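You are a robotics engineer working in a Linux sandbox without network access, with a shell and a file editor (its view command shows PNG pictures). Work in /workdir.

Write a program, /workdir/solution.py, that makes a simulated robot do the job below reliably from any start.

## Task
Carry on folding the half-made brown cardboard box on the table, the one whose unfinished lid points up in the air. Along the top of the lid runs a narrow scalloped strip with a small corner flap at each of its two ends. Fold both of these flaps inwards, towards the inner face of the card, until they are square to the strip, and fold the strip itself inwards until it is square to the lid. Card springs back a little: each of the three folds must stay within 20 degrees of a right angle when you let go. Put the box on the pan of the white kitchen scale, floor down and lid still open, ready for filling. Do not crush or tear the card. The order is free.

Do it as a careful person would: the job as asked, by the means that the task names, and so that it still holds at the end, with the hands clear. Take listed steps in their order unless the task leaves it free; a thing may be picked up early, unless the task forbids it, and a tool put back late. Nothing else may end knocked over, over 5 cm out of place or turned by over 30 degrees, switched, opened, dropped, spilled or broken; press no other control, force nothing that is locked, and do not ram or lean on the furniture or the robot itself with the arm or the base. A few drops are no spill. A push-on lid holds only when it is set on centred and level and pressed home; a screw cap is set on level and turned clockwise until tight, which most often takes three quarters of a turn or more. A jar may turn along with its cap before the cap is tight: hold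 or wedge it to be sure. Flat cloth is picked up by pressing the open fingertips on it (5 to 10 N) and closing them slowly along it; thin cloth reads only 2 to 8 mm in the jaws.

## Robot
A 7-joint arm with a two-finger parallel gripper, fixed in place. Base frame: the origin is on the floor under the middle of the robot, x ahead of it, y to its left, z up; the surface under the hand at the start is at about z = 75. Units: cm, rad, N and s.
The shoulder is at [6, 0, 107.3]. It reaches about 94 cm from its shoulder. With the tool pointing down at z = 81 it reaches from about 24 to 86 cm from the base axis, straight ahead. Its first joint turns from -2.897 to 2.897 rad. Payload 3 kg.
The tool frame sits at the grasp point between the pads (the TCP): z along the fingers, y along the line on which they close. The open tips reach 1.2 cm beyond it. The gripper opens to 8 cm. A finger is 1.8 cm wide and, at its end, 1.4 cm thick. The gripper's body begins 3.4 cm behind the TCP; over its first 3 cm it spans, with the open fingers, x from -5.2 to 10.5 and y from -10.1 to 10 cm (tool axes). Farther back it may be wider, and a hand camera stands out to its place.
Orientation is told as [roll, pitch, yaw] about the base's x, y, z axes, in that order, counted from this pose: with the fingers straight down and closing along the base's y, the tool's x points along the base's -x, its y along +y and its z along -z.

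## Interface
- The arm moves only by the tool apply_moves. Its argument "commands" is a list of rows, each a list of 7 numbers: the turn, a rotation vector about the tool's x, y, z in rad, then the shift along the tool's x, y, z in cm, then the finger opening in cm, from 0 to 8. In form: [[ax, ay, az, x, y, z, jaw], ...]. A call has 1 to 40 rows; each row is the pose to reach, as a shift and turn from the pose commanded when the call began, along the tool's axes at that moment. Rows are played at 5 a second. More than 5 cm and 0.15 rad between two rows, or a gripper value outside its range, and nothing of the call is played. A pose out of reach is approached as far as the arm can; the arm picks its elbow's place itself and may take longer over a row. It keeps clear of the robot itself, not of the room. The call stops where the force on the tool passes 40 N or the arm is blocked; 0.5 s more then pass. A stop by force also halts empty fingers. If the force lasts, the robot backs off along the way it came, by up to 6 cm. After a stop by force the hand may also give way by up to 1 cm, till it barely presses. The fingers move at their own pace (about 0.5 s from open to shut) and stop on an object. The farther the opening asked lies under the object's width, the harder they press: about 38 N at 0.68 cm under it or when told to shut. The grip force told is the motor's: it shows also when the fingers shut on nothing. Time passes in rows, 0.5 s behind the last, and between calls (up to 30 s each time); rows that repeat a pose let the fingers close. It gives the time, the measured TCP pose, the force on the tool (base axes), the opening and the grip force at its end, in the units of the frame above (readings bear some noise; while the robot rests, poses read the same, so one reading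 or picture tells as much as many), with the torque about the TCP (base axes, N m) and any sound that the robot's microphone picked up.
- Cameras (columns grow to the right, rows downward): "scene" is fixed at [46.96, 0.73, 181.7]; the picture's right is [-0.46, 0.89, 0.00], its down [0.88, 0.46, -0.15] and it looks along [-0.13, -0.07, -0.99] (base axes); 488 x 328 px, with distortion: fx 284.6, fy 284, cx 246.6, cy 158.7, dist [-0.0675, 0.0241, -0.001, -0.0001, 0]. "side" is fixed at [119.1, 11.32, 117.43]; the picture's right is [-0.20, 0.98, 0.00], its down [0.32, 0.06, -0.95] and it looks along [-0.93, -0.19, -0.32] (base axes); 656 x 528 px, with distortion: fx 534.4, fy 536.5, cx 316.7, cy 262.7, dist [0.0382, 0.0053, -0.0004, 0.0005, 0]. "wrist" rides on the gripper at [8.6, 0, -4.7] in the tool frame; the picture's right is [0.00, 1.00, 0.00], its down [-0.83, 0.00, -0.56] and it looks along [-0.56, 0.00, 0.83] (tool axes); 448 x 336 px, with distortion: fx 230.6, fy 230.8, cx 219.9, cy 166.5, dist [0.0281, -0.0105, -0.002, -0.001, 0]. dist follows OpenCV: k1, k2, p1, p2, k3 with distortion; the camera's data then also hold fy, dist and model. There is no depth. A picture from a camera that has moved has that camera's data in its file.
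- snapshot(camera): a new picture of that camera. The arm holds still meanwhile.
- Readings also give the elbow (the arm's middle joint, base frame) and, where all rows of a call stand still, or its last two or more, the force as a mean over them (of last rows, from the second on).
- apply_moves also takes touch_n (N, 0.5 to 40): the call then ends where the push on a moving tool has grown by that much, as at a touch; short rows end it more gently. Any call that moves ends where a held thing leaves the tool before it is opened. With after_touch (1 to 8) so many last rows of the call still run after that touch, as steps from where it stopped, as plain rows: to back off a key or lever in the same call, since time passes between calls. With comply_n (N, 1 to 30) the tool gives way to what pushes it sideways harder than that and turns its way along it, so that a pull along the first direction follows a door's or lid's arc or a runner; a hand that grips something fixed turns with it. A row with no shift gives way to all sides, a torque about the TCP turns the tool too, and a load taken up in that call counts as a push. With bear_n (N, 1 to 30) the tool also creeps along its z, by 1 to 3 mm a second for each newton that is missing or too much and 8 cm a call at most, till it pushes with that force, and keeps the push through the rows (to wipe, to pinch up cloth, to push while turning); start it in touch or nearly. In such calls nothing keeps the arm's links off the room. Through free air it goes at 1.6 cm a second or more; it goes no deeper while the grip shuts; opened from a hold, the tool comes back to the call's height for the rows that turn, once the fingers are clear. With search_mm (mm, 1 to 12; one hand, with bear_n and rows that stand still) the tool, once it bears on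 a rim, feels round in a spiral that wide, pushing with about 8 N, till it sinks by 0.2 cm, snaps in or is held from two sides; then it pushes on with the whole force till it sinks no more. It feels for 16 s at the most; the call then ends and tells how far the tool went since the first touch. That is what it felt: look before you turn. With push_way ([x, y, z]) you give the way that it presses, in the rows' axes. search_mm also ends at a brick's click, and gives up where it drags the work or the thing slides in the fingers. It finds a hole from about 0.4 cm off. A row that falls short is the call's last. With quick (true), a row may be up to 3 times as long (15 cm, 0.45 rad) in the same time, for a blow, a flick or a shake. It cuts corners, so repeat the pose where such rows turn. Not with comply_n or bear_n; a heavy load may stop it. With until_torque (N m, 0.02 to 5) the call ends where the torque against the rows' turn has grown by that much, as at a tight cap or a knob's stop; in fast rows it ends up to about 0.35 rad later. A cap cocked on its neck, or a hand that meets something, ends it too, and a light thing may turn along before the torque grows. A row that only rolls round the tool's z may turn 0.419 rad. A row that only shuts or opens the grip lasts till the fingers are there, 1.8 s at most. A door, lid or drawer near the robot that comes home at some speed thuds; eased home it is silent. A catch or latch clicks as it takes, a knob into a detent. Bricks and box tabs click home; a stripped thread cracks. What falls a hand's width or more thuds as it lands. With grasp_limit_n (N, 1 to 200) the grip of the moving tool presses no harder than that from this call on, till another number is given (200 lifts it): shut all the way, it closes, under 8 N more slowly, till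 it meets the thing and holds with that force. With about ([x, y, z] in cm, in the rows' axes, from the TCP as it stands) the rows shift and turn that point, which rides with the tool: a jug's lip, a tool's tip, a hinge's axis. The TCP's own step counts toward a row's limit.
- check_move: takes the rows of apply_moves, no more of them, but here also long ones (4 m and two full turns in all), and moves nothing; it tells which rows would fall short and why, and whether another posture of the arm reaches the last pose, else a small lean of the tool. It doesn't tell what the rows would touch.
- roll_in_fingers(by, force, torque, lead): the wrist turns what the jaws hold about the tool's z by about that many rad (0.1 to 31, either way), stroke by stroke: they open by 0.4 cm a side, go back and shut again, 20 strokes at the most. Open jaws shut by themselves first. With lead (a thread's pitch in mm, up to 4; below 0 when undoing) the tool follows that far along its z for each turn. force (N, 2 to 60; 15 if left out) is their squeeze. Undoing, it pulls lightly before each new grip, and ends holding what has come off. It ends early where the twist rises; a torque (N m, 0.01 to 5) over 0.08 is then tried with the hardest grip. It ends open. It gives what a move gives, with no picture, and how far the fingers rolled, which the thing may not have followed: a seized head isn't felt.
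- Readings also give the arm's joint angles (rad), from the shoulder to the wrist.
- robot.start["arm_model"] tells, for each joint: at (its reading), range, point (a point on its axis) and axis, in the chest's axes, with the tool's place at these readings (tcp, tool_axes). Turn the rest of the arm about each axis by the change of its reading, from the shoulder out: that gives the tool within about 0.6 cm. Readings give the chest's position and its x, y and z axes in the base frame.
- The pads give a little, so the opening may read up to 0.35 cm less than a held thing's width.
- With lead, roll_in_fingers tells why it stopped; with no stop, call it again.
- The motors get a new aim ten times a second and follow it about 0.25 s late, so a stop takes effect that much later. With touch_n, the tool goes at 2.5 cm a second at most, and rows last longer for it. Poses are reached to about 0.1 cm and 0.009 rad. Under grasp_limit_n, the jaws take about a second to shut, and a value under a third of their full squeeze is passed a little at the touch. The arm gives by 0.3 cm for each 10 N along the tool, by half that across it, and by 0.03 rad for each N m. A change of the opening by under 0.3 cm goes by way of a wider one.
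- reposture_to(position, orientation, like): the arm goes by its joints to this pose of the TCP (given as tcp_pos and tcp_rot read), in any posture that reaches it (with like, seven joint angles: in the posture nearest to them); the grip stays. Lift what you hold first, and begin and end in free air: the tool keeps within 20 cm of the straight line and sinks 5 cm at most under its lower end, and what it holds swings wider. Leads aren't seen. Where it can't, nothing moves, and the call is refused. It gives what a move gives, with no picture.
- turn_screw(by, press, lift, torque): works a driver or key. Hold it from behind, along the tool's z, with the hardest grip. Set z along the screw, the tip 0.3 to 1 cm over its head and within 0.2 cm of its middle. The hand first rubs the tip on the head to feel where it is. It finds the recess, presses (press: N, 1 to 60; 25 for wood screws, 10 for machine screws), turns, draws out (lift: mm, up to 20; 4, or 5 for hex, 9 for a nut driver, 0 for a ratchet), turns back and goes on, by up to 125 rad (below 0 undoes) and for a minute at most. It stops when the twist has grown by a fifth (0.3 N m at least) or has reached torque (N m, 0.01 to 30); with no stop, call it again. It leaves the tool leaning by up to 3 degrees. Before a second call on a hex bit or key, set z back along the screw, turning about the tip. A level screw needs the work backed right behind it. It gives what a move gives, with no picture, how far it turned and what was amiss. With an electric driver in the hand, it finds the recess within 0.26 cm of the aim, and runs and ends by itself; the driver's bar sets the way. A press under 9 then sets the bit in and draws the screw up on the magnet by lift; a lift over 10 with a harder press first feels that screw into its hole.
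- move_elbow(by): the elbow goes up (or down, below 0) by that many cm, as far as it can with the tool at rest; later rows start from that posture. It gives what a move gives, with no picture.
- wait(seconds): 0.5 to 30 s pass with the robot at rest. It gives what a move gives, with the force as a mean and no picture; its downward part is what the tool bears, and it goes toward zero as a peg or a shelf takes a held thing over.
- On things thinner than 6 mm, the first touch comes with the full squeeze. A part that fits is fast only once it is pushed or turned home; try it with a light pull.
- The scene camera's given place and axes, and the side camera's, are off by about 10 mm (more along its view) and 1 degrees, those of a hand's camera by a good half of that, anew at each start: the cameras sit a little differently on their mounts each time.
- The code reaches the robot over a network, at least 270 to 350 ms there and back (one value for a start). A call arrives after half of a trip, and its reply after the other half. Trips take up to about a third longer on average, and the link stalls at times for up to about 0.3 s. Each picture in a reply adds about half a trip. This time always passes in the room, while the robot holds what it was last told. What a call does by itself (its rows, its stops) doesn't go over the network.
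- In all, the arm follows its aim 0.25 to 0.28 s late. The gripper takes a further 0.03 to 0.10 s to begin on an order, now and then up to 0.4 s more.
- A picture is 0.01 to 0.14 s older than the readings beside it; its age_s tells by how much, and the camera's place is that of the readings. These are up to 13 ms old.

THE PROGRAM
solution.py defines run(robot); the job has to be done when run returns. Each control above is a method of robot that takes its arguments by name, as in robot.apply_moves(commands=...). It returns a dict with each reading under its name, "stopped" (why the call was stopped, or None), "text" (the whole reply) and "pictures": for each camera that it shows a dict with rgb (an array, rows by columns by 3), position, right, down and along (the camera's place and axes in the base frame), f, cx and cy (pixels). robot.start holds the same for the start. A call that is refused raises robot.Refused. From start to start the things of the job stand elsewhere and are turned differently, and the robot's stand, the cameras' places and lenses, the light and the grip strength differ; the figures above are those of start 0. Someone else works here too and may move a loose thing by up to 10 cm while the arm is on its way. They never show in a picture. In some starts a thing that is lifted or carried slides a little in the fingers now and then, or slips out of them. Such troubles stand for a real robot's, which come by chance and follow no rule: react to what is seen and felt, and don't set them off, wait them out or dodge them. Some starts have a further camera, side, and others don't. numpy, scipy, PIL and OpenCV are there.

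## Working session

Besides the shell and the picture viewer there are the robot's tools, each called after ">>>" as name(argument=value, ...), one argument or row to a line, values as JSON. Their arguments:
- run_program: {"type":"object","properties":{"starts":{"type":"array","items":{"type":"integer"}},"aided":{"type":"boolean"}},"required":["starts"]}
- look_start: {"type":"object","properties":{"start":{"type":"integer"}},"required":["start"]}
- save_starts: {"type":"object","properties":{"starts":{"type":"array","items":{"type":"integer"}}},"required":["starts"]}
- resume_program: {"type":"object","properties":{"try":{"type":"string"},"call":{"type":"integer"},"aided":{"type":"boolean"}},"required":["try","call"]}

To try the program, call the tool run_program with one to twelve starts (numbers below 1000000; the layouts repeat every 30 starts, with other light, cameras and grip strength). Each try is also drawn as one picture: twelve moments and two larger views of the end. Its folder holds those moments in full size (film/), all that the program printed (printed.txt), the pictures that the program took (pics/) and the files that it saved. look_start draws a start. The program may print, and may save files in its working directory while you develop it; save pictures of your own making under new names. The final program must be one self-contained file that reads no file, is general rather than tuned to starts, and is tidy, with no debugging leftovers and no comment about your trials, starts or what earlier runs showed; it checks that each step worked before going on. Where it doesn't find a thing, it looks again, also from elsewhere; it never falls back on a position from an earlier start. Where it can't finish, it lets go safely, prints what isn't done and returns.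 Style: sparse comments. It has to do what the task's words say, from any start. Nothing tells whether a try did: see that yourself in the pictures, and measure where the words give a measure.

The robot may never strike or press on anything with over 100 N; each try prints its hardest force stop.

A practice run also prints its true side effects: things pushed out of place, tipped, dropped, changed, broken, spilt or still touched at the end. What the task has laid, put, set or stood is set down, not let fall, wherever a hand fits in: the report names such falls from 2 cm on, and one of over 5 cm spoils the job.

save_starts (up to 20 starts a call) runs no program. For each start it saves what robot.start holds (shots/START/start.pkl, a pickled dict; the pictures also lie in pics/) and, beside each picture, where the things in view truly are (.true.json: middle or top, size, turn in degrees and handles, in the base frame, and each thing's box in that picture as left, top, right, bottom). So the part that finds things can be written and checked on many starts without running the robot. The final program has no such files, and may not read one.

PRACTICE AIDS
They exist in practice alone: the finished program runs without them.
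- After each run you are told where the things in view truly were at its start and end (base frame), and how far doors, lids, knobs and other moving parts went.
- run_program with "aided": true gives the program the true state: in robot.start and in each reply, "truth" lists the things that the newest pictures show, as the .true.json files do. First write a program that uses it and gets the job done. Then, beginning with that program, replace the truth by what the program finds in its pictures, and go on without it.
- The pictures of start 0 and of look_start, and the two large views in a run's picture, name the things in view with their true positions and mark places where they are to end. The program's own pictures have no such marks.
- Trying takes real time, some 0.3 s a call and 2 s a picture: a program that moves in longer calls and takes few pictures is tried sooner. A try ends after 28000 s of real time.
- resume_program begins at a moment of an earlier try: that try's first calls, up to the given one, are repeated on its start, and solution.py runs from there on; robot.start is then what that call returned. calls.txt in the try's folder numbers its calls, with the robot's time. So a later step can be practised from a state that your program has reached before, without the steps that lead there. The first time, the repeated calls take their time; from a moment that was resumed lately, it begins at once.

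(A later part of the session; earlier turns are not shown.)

```bash
cd /workdir/dev && ls && wc -l [1-5][0-9]_*.py && cat mk.sh && cat 10_base.py 20_arm.py 25_view.py
```

```text
10_base.py
20_arm.py
25_view.py
30_box.py
35_fit.py
40_scale.py
45_plan.py
50_job.py
collect.py
dbg.py
exp.py
exp2.py
exp3.py
expS.py
expT.py
expU.py
h1.py
ld.py
mk.sh
mkexp.py
mkexp2.py
mock.py
old
t1.py
t10.py
t11.py
t12.py
t13.py
t14.py
t15.py
t16.py
t17.py
t18.py
t19.py
t2.py
t20.py
t21.py
t22.py
t23.py
t24.py
t3.py
t4.py
t5.py
t6.py
t7.py
t8.py
t9.py
   49 10_base.py
  155 20_arm.py
   50 25_view.py
  130 30_box.py
  221 35_fit.py
   74 40_scale.py
  170 45_plan.py
  299 50_job.py
 1148 total
#!/bin/bash
cd /workdir/dev
if [ "$1" = dbg ]; then cat [1-5][0-9]_*.py dbg.py > ../solution.py; else cat [1-5][0-9]_*.py > ../solution.py; fi
python3 -c "compile(open('/workdir/solution.py').read(),'s','exec')"; wc -l ../solution.py
"""Fold the corner flaps and the top strip of the box's lid, then set the box on the kitchen scale.

Units are cm and rad. The box frame has its origin in the middle of the floor, x towards the
front wall and z up; the lid rises from the back wall.
"""
from itertools import product

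import cv2
import numpy as np
from scipy import ndimage
from scipy.spatial.transform import Rotation

TABLE = 75.0
UP = np.array([0.0, 0.0, 1.0])
deg = np.radians


class Setback(Exception):
    """A step went wrong; the hand is to get clear and the scene is to be looked at anew."""


class OutOfReach(Exception):
    """The arm can't do the step where the box now stands."""


def turn(vector):
    return Rotation.from_rotvec(np.asarray(vector, float)).as_matrix()


def rotvec(matrix):
    return Rotation.from_matrix(matrix).as_rotvec()


def unit(v):
    return np.asarray(v, float) / np.linalg.norm(v)


def wrap(angle):
    return (angle + np.pi) % (2 * np.pi) - np.pi


def level(angle):
    return np.array([np.cos(angle), np.sin(angle), 0.0])


def bearing(v):
    return np.arctan2(v[1], v[0])


# ---------------------------------------------------------------- the arm

TOOL_DOWN = np.diag([-1.0, 1.0, -1.0])
SHOULDER = np.array([6.0, 0.0, 107.3])
HEADING_MID, HEADING_SPAN = 0.785, 2.862
FULL_STRETCH = 71.5
CLEAR = TABLE + 32.0


def tool_axes(z, y):
    z = unit(z)
    y = unit(y - (y @ z) * z)
    return np.column_stack([np.cross(y, z), y, z])


def to_polar(pose):
    """Radius, bearing, height, heading within the last joint's range, and tilt."""
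    p, R = pose
    axis = np.cross(-UP, R[:, 2])
    tilt = axis * np.arccos(np.clip(-R[2, 2], -1, 1)) / max(np.linalg.norm(axis), 1e-9)
    way = p - SHOULDER
    yaw = bearing((turn(-tilt) @ R @ TOOL_DOWN)[:, 0])
    heading = wrap(yaw - bearing(way) - HEADING_MID) + HEADING_MID
    return np.array([np.hypot(way[0], way[1]), bearing(way), p[2], heading, tilt[0], tilt[1]])


def from_polar(v):
    p = SHOULDER * [1, 1, 0] + v[0] * level(v[1]) + v[2] * UP
    return p, turn([v[4], v[5], 0]) @ turn((v[1] + v[3]) * UP) @ TOOL_DOWN


def wrist_room(poses):
    """How far the last joint stays from its stops along a path; below 0 if it can't follow."""
    headings = np.unwrap([to_polar(pose)[3] for pose in poses])
    return HEADING_SPAN - np.abs(headings - HEADING_MID).max()


def stretch(pose):
    """Distance from the shoulder to the arm's wrist."""
    p, R = pose
    way = p - 20.7 * R[:, 2] - SHOULDER
    along = way @ R[:, 2]
    return np.hypot(along, np.linalg.norm(way - along * R[:, 2]) - 8.8)


def within_reach(pose):
    polar = to_polar(pose)
    polar[0] = max(polar[0], 26.0)
    while stretch(from_polar(polar)) > FULL_STRETCH - 1.5:
        polar[0] -= 0.5
    return from_polar(polar)


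def feasible(path, spare=0.0):
    return wrist_room(path) > 0.15 and max(map(stretch, path)) < FULL_STRETCH + 1 - spare


def shifted(pose, by):
    return pose[0] + by, pose[1]


class Arm:
    def __init__(self, robot):
        self.robot = robot
        self.read(robot.start)
        self.jaw = float(np.clip(round(self.width), 0, 8))

    def read(self, reply):
        self.pose = (np.array(reply["tcp_pos"], float),
                     Rotation.from_euler("xyz", reply["tcp_rot"]).as_matrix() @ TOOL_DOWN)
        self.width = reply["grip_width"]

    def call(self, control, **arguments):
        try:
            reply = control(**arguments)
        except self.robot.Refused as refusal:
            raise Setback(f"a call was refused ({refusal})")
        self.read(reply)
        if reply["stopped"] and not ("touch_n" in arguments and "force" in reply["stopped"]):
            raise Setback(f"a move was stopped ({reply['stopped']})")
        return reply

    def row(self, pose):
        p, R = self.pose
        return [*map(float, rotvec(R.T @ pose[1])), *map(float, R.T @ (pose[0] - p)), self.jaw]

    def follow(self, poses, step=4.0, swing=0.13, touch=None):
        """Move through the poses. Returns True if the move ended at a touch."""
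        todo, (p, R) = [], self.pose
        for q, Q in poses:
            w = rotvec(R.T @ Q)
            n = max(1, int(np.ceil(max(np.linalg.norm(q - p) / step, np.linalg.norm(w) / swing))))
            todo += [(p + (q - p) * i / n, R @ turn(w * i / n)) for i in range(1, n + 1)]
            p, R = q, Q
        while todo:
            rows = []
            while todo and len(rows) < 40 and (not rows or np.linalg.norm(rows[-1][:3]) < 2.8):
                last = todo.pop(0)
                rows.append(self.row(last))
            if self.call(self.robot.apply_moves, commands=rows, **({"touch_n": touch} if touch else {}))["stopped"]:
                return True
            if np.linalg.norm(self.pose[0] - last[0]) > 1.0 or np.linalg.norm(self.row(last)[:3]) > 0.08:
                raise Setback("a move fell short")
        return False

    def grip(self, opening):
        self.jaw = float(opening)
        for _ in range(3):
            self.call(self.robot.apply_moves, commands=[[0, 0, 0, 0, 0, 0, self.jaw]])
            if abs(self.width - opening) < 0.3:
                return
        raise Setback(f"the fingers stopped at {self.width} cm")

    def swing(self, pose):
        """Go by the joints, into the plain posture with the elbow on top."""
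        radius, way, _, heading = to_polar(pose)[:4]
        angles = Rotation.from_matrix(pose[1] @ TOOL_DOWN).as_euler("xyz")
        like = np.array([way, (radius - 48) / 35, 0, 2.0, 0, 1.2, -heading])
        self.call(self.robot.reposture_to, position=pose[0].tolist(), orientation=angles.tolist(), like=like.tolist())

    def travel(self, goal, jaw):
        """Go to the goal above everything on the table."""
        a, b = to_polar(self.pose), to_polar(goal)
        a[2], b[2] = max(a[2], CLEAR), max(b[2], CLEAR)
        if self.pose[0][2] < CLEAR - 0.5:
            self.follow([within_reach(from_polar(a))])
        legs = 1 + int(abs(b[1] - a[1]) / 0.8)
        for leg in range(1, legs + 1):
            self.swing(within_reach(from_polar(a + (b - a) * leg / legs)))
        if jaw != self.jaw or np.linalg.norm(goal[0] - self.pose[0]) > 0.3:
            self.jaw = float(jaw)
            self.follow([goal])

    def reaches(self, poses):
        rows, before = [self.row(pose) for pose in poses], np.zeros(3)
        for row in rows:
            # Turns of more than half a circle must not flip to the short way round.
            w = np.array(row[:3])
            before = min(w, w - 2 * np.pi * unit(w + 1e-9), key=lambda option: np.linalg.norm(option - before))
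            row[:3] = map(float, before)
        try:
            return "fall short" not in self.robot.check_move(commands=rows)["text"]
        except self.robot.Refused:
            return False

    def choose(self, paths, jaw):
        """Go to the start of the first of the paths that the arm can follow, and return that path."""
        for path in filter(feasible, paths):
            try:
                self.travel(path[0], jaw)
            except Setback:
                continue
            if self.reaches(path[1:-1:1 + len(path) // 30] + path[-1:]):
                return path
        raise OutOfReach
# ---------------------------------------------------------------- pictures

class View:
    """A picture with its camera. A mount error is a shift and a turn in the camera's own axes."""

    def __init__(self, picture, jaw=None):
        self.origin = np.array(picture["position"], float)
        self.axes = np.column_stack([picture["right"], picture["down"], picture["along"]])
        self.focal = np.array([picture["f"], picture.get("fy", picture["f"])])
        self.centre = np.array([picture["cx"], picture["cy"]])
        self.dist = picture.get("dist", np.zeros(5))
        self.rgb = np.asarray(picture["rgb"], np.float32)
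        self.free = np.ones(self.rgb.shape[:2], np.float32)
        if jaw is not None:
            rows, columns = np.indices(self.free.shape)
            x, y = (columns - self.centre[0]) / self.focal[0], (rows - self.centre[1]) / self.focal[1]
            self.free[(y > 0.24) & (np.abs(x) > 0.05 * jaw - 0.08)] = 0
        self.free[:2] = self.free[-2:] = self.free[:, :2] = self.free[:, -2:] = 0

        # Redness tells card from table and scale in light and shade alike.
        soft = cv2.GaussianBlur(self.rgb, (0, 0), 0.8) + 6
        self.red, yellow = np.log(soft[..., 0] / soft[..., 1]), np.log(soft[..., 1] / soft[..., 2])
        self.light = cv2.GaussianBlur(self.rgb.mean(2), (0, 0), 0.5)
        self.glare = np.clip((soft[..., 0] - 250) / 8, 0, 1)
        plain = (self.red > -0.05) & (self.red < 0.24) & (self.light > 40) & (self.glare == 0)
        self.table_red = np.percentile(self.red[plain], 65) if plain.sum() > 500 else 0.12
        self.card = (np.clip((self.red - self.table_red - 0.05) / 0.08, 0, 1)
                     * np.clip((0.35 - self.red + yellow) / 0.15, 0, 1)).astype(np.float32)
        self.features = np.dstack([self.light / 60, np.minimum(self.red, 0.55) / 0.15]).astype(np.float32)
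        self.tones = np.dstack([self.red / 0.08, np.log(soft.mean(2)) / 0.35]).astype(np.float32)

    def eye(self, mount):
        return self.origin + self.axes @ mount[:3]

    def project(self, points, mount):
        q = (points - self.eye(mount)) @ (self.axes @ turn(mount[3:]))
        depth = np.maximum(q[..., 2], 0.5)
        x, y = np.clip(q[..., 0] / depth, -1.6, 1.6), np.clip(q[..., 1] / depth, -1.6, 1.6)
        k1, k2, p1, p2, k3 = self.dist
        r2 = x * x + y * y
        gain = 1 + r2 * (k1 + r2 * (k2 + r2 * k3))
        return self.centre + self.focal * np.stack([x * gain + 2 * p1 * x * y + p2 * (r2 + 2 * x * x),
                                                    y * gain + 2 * p2 * x * y + p1 * (r2 + 2 * y * y)], -1)


def sample(image, pixels):
    """Interpolated values at an array of pixels with two leading axes; 0 outside the picture."""
    return cv2.remap(image, pixels.astype(np.float32), None, cv2.INTER_LINEAR)
```

```bash
cd /workdir/dev && cat 30_box.py 35_fit.py 40_scale.py
```

```text
# ---------------------------------------------------------------- the box

X, Y, Z, YAW, ROLL, PITCH, WALL, LID, STRIP, FLAP_L, FLAP_R, SKIRT_L, SKIRT_R = range(13)
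FLAP = {-1: FLAP_L, 1: FLAP_R}
SKIRT = {-1: SKIRT_L, 1: SKIRT_R}
HALF_DEPTH, HALF_WIDTH, HEIGHT = 6.0, 8.0, 7.0
BACK_HALF, LID_HALF, STRIP_HALF = 7.85, 8.35, 8.2
LID_LENGTH, STRIP_WIDTH = 12.3, 4.2


def half_made(x, y, yaw):
    return np.array([x, y, TABLE, yaw, 0, 0, *deg([-10.5, 0, 30, 10, 10, 0, 0])])


def box_axes(box):
    return turn([box[ROLL], box[PITCH], 0]) @ turn(box[YAW] * UP)


def panel_frames(box):
    """For each panel an origin on its crease, the way across the crease and the way along it."""
    ex, ey, ez = box_axes(box).T
    frames = {"floor": (box[:3], ex, ey),
              "front": (box[:3] + HALF_DEPTH * ex, ez, ey)}
    origin, lean = box[:3] - HALF_DEPTH * ex, 0.0
    for name, joint, length in (("back", WALL, HEIGHT), ("lid", LID, LID_LENGTH), ("strip", STRIP, 0)):
        lean += box[joint]
        across = np.sin(lean) * ex + np.cos(lean) * ez
        frames[name] = origin, across, ey
        origin = origin + length * across
    for side in (-1, 1):
        frames["side", side] = box[:3] + side * HALF_WIDTH * ey, ez, ex
        for name, parent, half, angle in (("tab", "back", BACK_HALF, deg(93)),
                                          ("skirt", "lid", LID_HALF, box[SKIRT[side]]),
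                                          ("flap", "strip", STRIP_HALF, box[FLAP[side]])):
            origin, along, _ = frames[parent]
            across = np.cos(angle) * side * ey + np.sin(angle) * np.cross(ey, along)
            frames[name, side] = origin + side * half * ey, across, along
    return frames


def changed(box, joint, angle):
    box = box.copy()
    box[joint] = angle
    return box


def fallen(box):
    """The box with its back wall and lid lying flat behind it."""
    return changed(box, [WALL, LID], [deg(-88) - (box[Z] - TABLE) / (HEIGHT + LID_LENGTH), 0])


def middle(box):
    return np.array([*(box[:2] + panel_frames(box)["strip"][0][:2]) / 2, box[Z]])


def scallops(start, end, count):
    return [(4.0 + 0.45 * (1 - (2 * (t % 1) - 1) ** 2), start + (end - start) * t / count)
            for t in np.linspace(0, count, 6 * count + 1)]


def oblong(start, end, half):
    return [(start, -half), (end, -half), (end, half), (start, half)]


class Panel:
    """A flat piece of card with points along its outline; `plain` sides are no visible edges."""

    def __init__(self, name, outline, spacing, plain=(), weight=1.0):
        self.name, self.outline, self.weight = name, np.array(outline, float), weight
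        points, ways = [], []
        for i, (a, b) in enumerate(zip(self.outline, np.roll(self.outline, -1, 0))):
            n = max(1, round(np.linalg.norm(b - a) / spacing))
            if i not in [k % len(outline) for k in plain]:
                points += [a + (b - a) * (k + 0.5) / n for k in range(n)]
                ways += [unit(b - a)] * n
        self.points, self.ways = np.reshape(points, (-1, 2)), np.reshape(ways, (-1, 2))
        self.raster = np.zeros((300, 300), np.uint8)
        cv2.fillPoly(self.raster, [np.int32(np.round(self.outline * 10 + 150))], 1)


FLAP_OUTLINE = [(0, 0.1), (3.9, 0.15), (4.3, 0.7), (4.48, 1.6), (4.35, 2.6), (3.95, 3.5), (3.0, 4.05),
                (1.5, 4.25), (0, 4.0)]
PANELS = [Panel("floor", oblong(-HALF_DEPTH, HALF_DEPTH, HALF_WIDTH), 0.8, weight=0.6),
          Panel("front", oblong(0, HEIGHT, HALF_WIDTH), 0.7, plain=[3]),
          Panel("back", oblong(0, HEIGHT, BACK_HALF), 0.7, plain=[1, 3], weight=0.6),
          Panel("lid", oblong(0, LID_LENGTH, LID_HALF), 0.6, plain=[0, 2, 3]),
          Panel("strip", [(0, -STRIP_HALF), *scallops(-STRIP_HALF, STRIP_HALF, 5), (0, STRIP_HALF)], 0.5, plain=[-1])]
for _side in (-1, 1):
    PANELS += [Panel(("side", _side), oblong(0, HEIGHT, HALF_DEPTH), 0.7, plain=[2, 3]),
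               Panel(("tab", _side), [(0, 0.2), (5.6, 0.2), (5.6, 3.8), (4.3, 3.8), (4.3, 6.9), (0, 6.9)], 0.7,
                     plain=[0, 1, 2, 3, 5], weight=0.5),
               Panel(("skirt", _side), [(0, 0.1), *scallops(0.15, 12.15, 4), (0, 12.2)], 0.5, plain=[-1]),
               Panel(("flap", _side), FLAP_OUTLINE, 0.4, plain=[-1])]
OWNER = np.concatenate([[i] * len(panel.points) for i, panel in enumerate(PANELS)]).astype(int)
EDGE_POINTS = np.vstack([panel.points for panel in PANELS])
EDGE_WAYS = np.vstack([panel.ways for panel in PANELS])
EDGE_WEIGHT = np.array([panel.weight for panel in PANELS])[OWNER]


def placed(box):
    """Origin and the two axes of every panel, as one array."""
    frames = panel_frames(box)
    return np.array([frames[panel.name] for panel in PANELS])


def edge_points(frames, local=EDGE_POINTS):
    return frames[OWNER, 0] + np.einsum("ni,nij->nj", local, frames[OWNER, 1:])


def hidden(points, frames, eye):
    """Which points lie behind card as seen from the eye."""
    rays, behind = points - eye, np.zeros(len(points), bool)
    for panel, (origin, u, v) in zip(PANELS, frames):
        normal = np.cross(u, v)
        slope = rays @ normal
        t = ((origin - eye) @ normal) / np.where(np.abs(slope) < 1e-9, 1e-9, slope)
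        cell = np.clip((eye - origin + t[:, None] * rays) @ np.array([u, v]).T * 10 + 150.5, 0, 299).astype(int)
        behind |= (t > 0) & (t < 0.985) & (panel.raster[cell[:, 1], cell[:, 0]] > 0)
    return behind


def silhouette(view, frames, mount):
    mask = np.zeros(view.rgb.shape[:2], np.uint8)
    corners = [frame[0] + panel.outline @ frame[1:] for panel, frame in zip(PANELS, frames)]
    pixels = np.int32(view.project(np.vstack(corners), mount) * 16)
    for polygon in np.split(pixels, np.cumsum([len(c) for c in corners])[:-1]):
        cv2.fillPoly(mask, [polygon], 1, shift=4)
    return mask


# ---------------------------------------------------------------- finding the box

MOUNT_SPREAD = np.array([0.5, 0.5, 0.5, 0.009, 0.009, 0.009])
NO_ERROR = np.zeros(6)
FLAT_SPREAD = np.array([5, 5, 0.02, 0.5, 0.002, 0.002, *deg([6, 6, 6, 4, 4, 2, 2])])
LOOSE_SPREAD = np.array([5, 5, 1.0, 0.5, 0.1, 0.1, *FLAT_SPREAD[WALL:]])
USUAL_LEANS = deg([(-4, 3), (-11, 3), (-19, 3), (-27, 3), (-6, 14), (-13, 14), (-21, 17)])
AT_REST = [ROLL, PITCH, SKIRT_L, SKIRT_R]
TOP = np.array([panel.name == "strip" or panel.name[0] == "flap" for panel in PANELS])[OWNER]


def inner_points(box):
    """Points spread over the walls and the lid."""
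    points = []
    for panel, frame in zip(PANELS, placed(box)):
        if panel.name in ("front", "back", "lid", "strip") or panel.name[0] in ("side", "skirt"):
            low, high = panel.outline.min(0) + 0.8, panel.outline.max(0) - 0.8
            axes = [np.linspace(a, b, max(2, round((b - a) / 2.5) + 1)) for a, b in zip(low, high)]
            points.append(frame[0] + np.stack(np.meshgrid(*axes), -1).reshape(-1, 2) @ frame[1:])
    return np.vstack(points)


def overlap(views, box, mount):
    """Agreement of the box's silhouettes with the card in the pictures; 1 is all card."""
    frames, gain = placed(box), 0.0
    for view in views:
        inside = silhouette(view, frames, mount) > 0
        weight = 23.0 * (view.focal[0] / np.linalg.norm(frames[2, 0] + 8 * UP - view.origin)) ** 2 * 12
        gain += ((2 * view.card[inside] - 1 + view.glare[inside]).clip(max=1) @ view.free[inside]) / weight
    return gain / len(views)


def climb(score, start, steps, rounds=3):
    """Pattern search along the given steps, halving them each round."""
    best, top = start, score(start)
    for scale in 0.5 ** np.arange(rounds):
        for _ in range(8):
            before = top
            for step in steps:
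                for trial in (best + scale * step, best - scale * step):
                    value = score(trial)
                    if value > top:
                        best, top = trial, value
                        break
            if top == before:
                break
    return best, top


def peaks(scores, width, count):
    """The highest local peaks of scores over yaw, row and column."""
    tops = ndimage.maximum_filter(scores, (7, width, width), mode=("wrap", "nearest", "nearest"))
    found = np.argwhere((scores == tops) & (scores > 0))
    return found[np.argsort(-scores[tuple(found.T)])[:count]]


def rough_boxes(views, mount, shape, centre, radius, count):
    """Places, best first, where a box with the folds of `shape` fills the card seen in the views."""
    shape = np.array([0, 0, shape[Z], 0, 0, 0, *shape[WALL:]])
    points, cell = inner_points(shape), 1.25
    margin = 1 + int(np.linalg.norm(points[:, :2], axis=1).max() / cell)
    reach = int(radius / cell) + margin
    ticks = cell * np.arange(-reach, reach + 1)
    ground = np.stack([*np.meshgrid(centre[0] + ticks, centre[1] + ticks), np.zeros((len(ticks),) * 2)], -1)
    storey = np.round(points[:, 2] / cell).astype(int)
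    volume = {}
    for k in set(storey):
        pixels = [view.project(ground + k * cell * UP, mount) for view in views]
        volume[k] = sum(sample((view.card - 0.35) * view.free, p) for view, p in zip(views, pixels))
    size = len(ticks) - 2 * margin
    yaws = deg(np.arange(0, 360, 10))
    scores = np.zeros((len(yaws), size, size), np.float32)
    for layer, yaw in zip(scores, yaws):
        cells = np.round(points @ turn(yaw * UP).T / cell).astype(int) + margin
        for (i, j, _), k in zip(cells, storey):
            layer += volume[k][j:j + size, i:i + size]
    places = ground[margin:-margin, margin:-margin]
    distance = np.hypot(places[..., 0], places[..., 1])
    scores[:, (distance < 22) | (distance > 95)] = -np.inf
    steps = np.eye(13)[[X, Y, YAW]] * [[1.0], [1.0], [0.1]]
    found = [climb(lambda b: overlap(views, b, mount), np.array([*places[j, i, :2], shape[Z], yaws[k], *shape[ROLL:]]),
                   steps, 2) for k, j, i in peaks(scores, 5, count)]
    return sorted(found, key=lambda pair: -pair[1])


class Edges:
    """The box's visible edge points in one view, each with the nearest good edge in the picture."""

    def __init__(self, view, box, mount, reach, wanted=None):
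        frames = placed(box)
        points = edge_points(frames)
        pixels = view.project(points, mount)
        tangent = view.project(edge_points(frames, EDGE_POINTS + 0.1 * EDGE_WAYS), mount) - pixels
        tangent /= np.linalg.norm(tangent, axis=1, keepdims=True) + 1e-9
        normal = tangent[:, ::-1] * [1, -1]
        mask = silhouette(view, frames, mount).astype(np.float32)
        ahead, behind = sample(mask, np.stack([pixels + 2.2 * normal, pixels - 2.2 * normal])) > 0.5
        normal[ahead & ~behind] *= -1
        keep = (ahead | behind) & (sample(view.free, pixels[None])[0] > 0.99)
        keep &= ~hidden(points, frames, view.eye(mount)) & (True if wanted is None else wanted)
        self.view, self.index, self.reach = view, np.flatnonzero(keep), reach
        self.normal, self.outer = normal[keep], (ahead != behind)[keep]
        self.weight = EDGE_WEIGHT[keep] * np.where(self.outer, 1.0, 0.4)
        self.target, self.strength = pixels[keep], np.zeros(keep.sum())
        if not keep.any():
            return

        offsets = np.arange(-reach - 4, reach + 5.0)
        line = pixels[keep, None] + offsets[:, None] * self.normal[:, None]
        profile = sum(sample(view.features, line + k * tangent[keep, None]) for k in (-1, 0, 1)) / 3
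        slope = np.linalg.norm(profile[:, 4:-2] - profile[:, 2:-4], axis=2)
        left, middle, right = slope[:, :-2], slope[:, 1:-1], slope[:, 2:]
        red = profile[:, 1:, 1] + profile[:, :-1, 1]
        drop = (red[:, 1:-6] - red[:, 6:-1]) / 2
        inside = sample(view.card, line)[:, 2:-6]
        gate = np.where(self.outer[:, None], np.clip(np.abs(drop) / 0.6, 0, 1) * (0.2 + 0.8 * inside), 1)
        good = gate * middle / (middle + 0.4) * (middle >= left) * (middle >= right)
        good *= sample(view.free, line)[:, 4:-4]
        where = offsets[4:-4] + 0.5 * (left - right) / np.minimum(left - 2 * middle + right, -1e-6)
        near = good * np.exp(-0.5 * (offsets[4:-4] / (0.6 * reach)) ** 2)
        pick = np.arange(len(line)), near.argmax(1)
        self.strength = good[pick]
        self.offset = np.where(self.strength > 0, where[pick], 0)
        self.target = pixels[keep] + self.offset[:, None] * self.normal

    def residuals(self, points, mount):
        return np.sum((self.view.project(points[self.index], mount) - self.target) * self.normal, 1)

    def support(self):
        """From 0 to 1 for each point: how well an edge in the picture bears it out."""
        if not len(self.index):
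            return self.strength
        return np.clip(self.strength / 0.5, 0, 1) * np.exp(-2 * (self.offset / self.reach) ** 2)


def refine(views, box, spread, mount, mount_information, reaches, at_rest=AT_REST):
    """Fit the box and the camera's mount to the edges. Returns both, and their information matrix."""
    state = np.concatenate([box, mount])
    mean = changed(state, at_rest, 0)
    prior = np.zeros((19, 19))
    prior[:13, :13], prior[13:, 13:] = np.diag(spread ** -2.0), mount_information
    for reach in reaches:
        edges = [Edges(view, state[:13], state[13:], reach) for view in views]
        weight = np.concatenate([e.weight * e.strength for e in edges]) * 0.25

        def residuals(s):
            points = edge_points(placed(s[:13]))
            return np.concatenate([e.residuals(points, s[13:]) for e in edges])

        r = residuals(state)
        jacobian = np.column_stack([(residuals(state + d) - r) / 1e-4 for d in 1e-4 * np.eye(19)])
        step = np.zeros(19)
        for _ in range(5):
            w = weight / (1 + ((r + jacobian @ step) / max(0.7, 0.25 * reach)) ** 2)
            information = prior + jacobian.T @ (w[:, None] * jacobian)
            step = np.linalg.solve(information, prior @ (mean - state) - jacobian.T @ (w * r))
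        state = state + step
    return state[:13], state[13:], information


def outline_match(view, box, mount, reach=3):
    """Share of the box's silhouette that the picture bears out."""
    edges = Edges(view, box, mount, reach)
    return edges.support()[edges.outer].sum() / max(edges.outer.sum(), 25)


def evidence(views, box, mount, wanted=None):
    edges = [Edges(view, box, mount, 3, wanted) for view in views]
    return sum(e.weight @ (e.support() - 0.3) for e in edges) / len(views) + 250 * overlap(views, box, mount)


def leaned(box, wall, lid):
    """The box with its back wall and lid at these angles, moved so that the strip stays in place."""
    trial = changed(box, [ROLL, PITCH, WALL, LID, STRIP], [0, 0, wall, lid, box[WALL:FLAP_L].sum() - wall - lid])
    trial[:2] += (panel_frames(box)["strip"][0] - panel_frames(trial)["strip"][0])[:2]
    return trial


def merit(views, box, mount, expected, wanted=None):
    """Where the pictures hardly decide, a fold keeps the angle that it is expected to have."""
    surprise = np.minimum(np.abs(box - expected)[STRIP:SKIRT_L] / deg(10), 1).sum()
    return evidence(views, box, mount, wanted) - 7 * surprise


def scan_folds(views, box, mount, expected):
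    """Try the back wall at other angles, and each of the three folds over its whole range."""
    def best(trials, wanted=None):
        return max([box] + trials, key=lambda trial: merit(views, trial, mount, expected, wanted))

    box = best([leaned(box, box[WALL] + change, lid) for change in deg(np.arange(-36, 19, 3))
                for lid in (max(expected[LID], deg(10)), deg(2))])
    box = best([changed(box, [STRIP, FLAP_L, FLAP_R], [angle, *flaps]) for angle in deg(np.arange(0, 100, 6))
                for flaps in (expected[FLAP_L:SKIRT_L], deg([10, 10]), deg([90, 90]))], TOP)
    for joint, limit in ((FLAP_L, 130), (FLAP_R, 130), (STRIP, 100)):
        angles = [expected[joint], *deg(np.arange(-10, limit, 7))]
        box = best([changed(box, joint, angle) for angle in angles], TOP)
    return box


def fit_box(views, guess, spread, mount, mount_information):
    """The best fit of the box near the guess, whatever its folds and however it is turned."""
    def starts():
        yield [guess] + [changed(guess, [WALL, LID], lean) for lean in USUAL_LEANS]
        yield [box for shape in (changed(guess, [WALL, LID], deg([-11, 8])), fallen(guess))
               for box, _ in rough_boxes(views, mount, shape, guess, 20, 3)]

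    stiff = changed(spread, [STRIP, FLAP_L, FLAP_R], deg(0.5))
    fits = []
    for boxes in starts():
        coarse = [refine(views, box, stiff, mount, mount_information, [14, 10, 7, 5]) for box in boxes]
        for box, error, _ in sorted(coarse, key=lambda fit: -evidence(views, *fit[:2]))[:2]:
            for _ in range(3):
                before, box = box, scan_folds(views, box, error, guess)
                settled = np.abs(box - before)[WALL:].max() < deg(8)
                box, error, information = refine(views, box, spread, error, mount_information, [5, 3, 3, 3])
                if settled:
                    break
            fits.append((box, error, information))
            if min(outline_match(view, box, error) for view in views) > 0.75:
                return fits[-1]
    return max(fits, key=lambda fit: merit(views, *fit[:2], guess))


# ---------------------------------------------------------------- finding the scale

# A scale is [x, y, yaw]: the middle of its pan and the way from there to its display.
PAN = TABLE + 1.8
REDNESS, BRIGHTNESS = range(2)


def scale_probes():
    """Pairs of points on and beside the scale; the second shows more of the tone than the first."""
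    probes = []
    for x in np.linspace(-7.0, 10.6, 12):
        probes += [((x, 7.8 * s), (x, 9.2 * s), REDNESS, 1.0) for s in (-1, 1)]
    for y in np.linspace(-6.3, 6.3, 9):
        probes += [((12.1, y), (13.5, y), REDNESS, 1.0), ((-8.4, y), (-9.8, y), REDNESS, 1.0)]
    for y in (-2.3, -0.8, 0.8, 2.3):
        probes += [((10.0, y), (8.3, y), REDNESS, 1.0), ((10.6, y), (12.1, y), REDNESS, 1.0)]
    probes += [((10.3, 2.4 * s), (10.3, 3.7 * s), REDNESS, 1.0) for s in (-1, 1)]
    for way in ((1, 0), (0, 1), (-1, 0), (0, -1)):
        probes.append(((10.4, 5.5) + 0.45 * np.array(way), (10.4, 5.5) + 1.7 * np.array(way), BRIGHTNESS, 2.0))
    first, second, tone, weight = zip(*probes)
    return np.pad(np.array([first, second]), ((0, 0), (0, 0), (0, 1))), np.array(tone), np.array(weight)


PROBES, PROBE_TONE, PROBE_WEIGHT = scale_probes()


def pan_centre(scale):
    return np.array([scale[0], scale[1], PAN])


def scale_mask(view, mount, box):
    """The pixels that can show the scale or the table round it."""
    usable = view.free * (view.light > 25) * (np.abs(view.red - view.table_red) < 0.3)
    if box is not None:
        usable *= 1 - cv2.dilate(silhouette(view, placed(box), mount), np.ones((5, 5), np.uint8))
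    return usable.astype(np.float32)


def scale_match(views, masks, scale, mount):
    """The weight of the probes that bear the scale out, and of all those in sight, per view."""
    points = pan_centre(scale) + PROBES @ turn(scale[2] * UP).T
    agreed = seen = 0.0
    for view, mask in zip(views, masks):
        pixels = view.project(points, mount)
        first, second = sample(view.tones, pixels)[:, np.arange(len(PROBE_TONE)), PROBE_TONE]
        weight = PROBE_WEIGHT * sample(mask, pixels).min(0)
        agreed, seen = agreed + weight @ np.tanh(second - first), seen + weight.sum()
    return agreed / len(views), seen / len(views)


def find_scales(views, mount, box, centre, radius, count):
    """Places for the scale, best first, each with the weight of the probes that bear it out."""
    masks = [scale_mask(view, mount, box) for view in views]
    cell, margin = 0.4, 42
    size = 2 * int(radius / cell / 2) + 1
    ticks = cell * (np.arange(2 * (size + margin) - 1) - size - margin + 1)
    ground = np.stack([*np.meshgrid(centre[0] + ticks, centre[1] + ticks), np.full((len(ticks),) * 2, PAN)], -1)
    yaws = deg(np.arange(0, 360, 6))
    scores = np.zeros((len(yaws), size, size), np.float32)
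    for view, mask in zip(views, masks):
        pixels = view.project(ground, mount)
        tones = np.where(sample(mask, pixels) > 0.9, sample(view.tones, pixels).transpose(2, 0, 1), np.nan)
        for layer, yaw in zip(scores, yaws):
            cells = np.round(PROBES @ turn(yaw * UP).T / cell).astype(int) + margin
            for pair, tone, weight in zip(cells.transpose(1, 0, 2), PROBE_TONE, PROBE_WEIGHT):
                first, second = (tones[tone, j:j + 2 * size:2, i:i + 2 * size:2] for i, j, _ in pair)
                rise = second - first
                layer += np.where(rise == rise, weight * rise.clip(-1, 1), 0)
    found = [climb(lambda scale: scale_match(views, masks, scale, mount)[0],
                   np.array([*ground[margin + 2 * j, margin + 2 * i, :2], yaws[k]]), np.diag([0.6, 0.6, 0.04]))
             for k, j, i in peaks(scores, 7, count)]
    return sorted(found, key=lambda pair: -pair[1])
```

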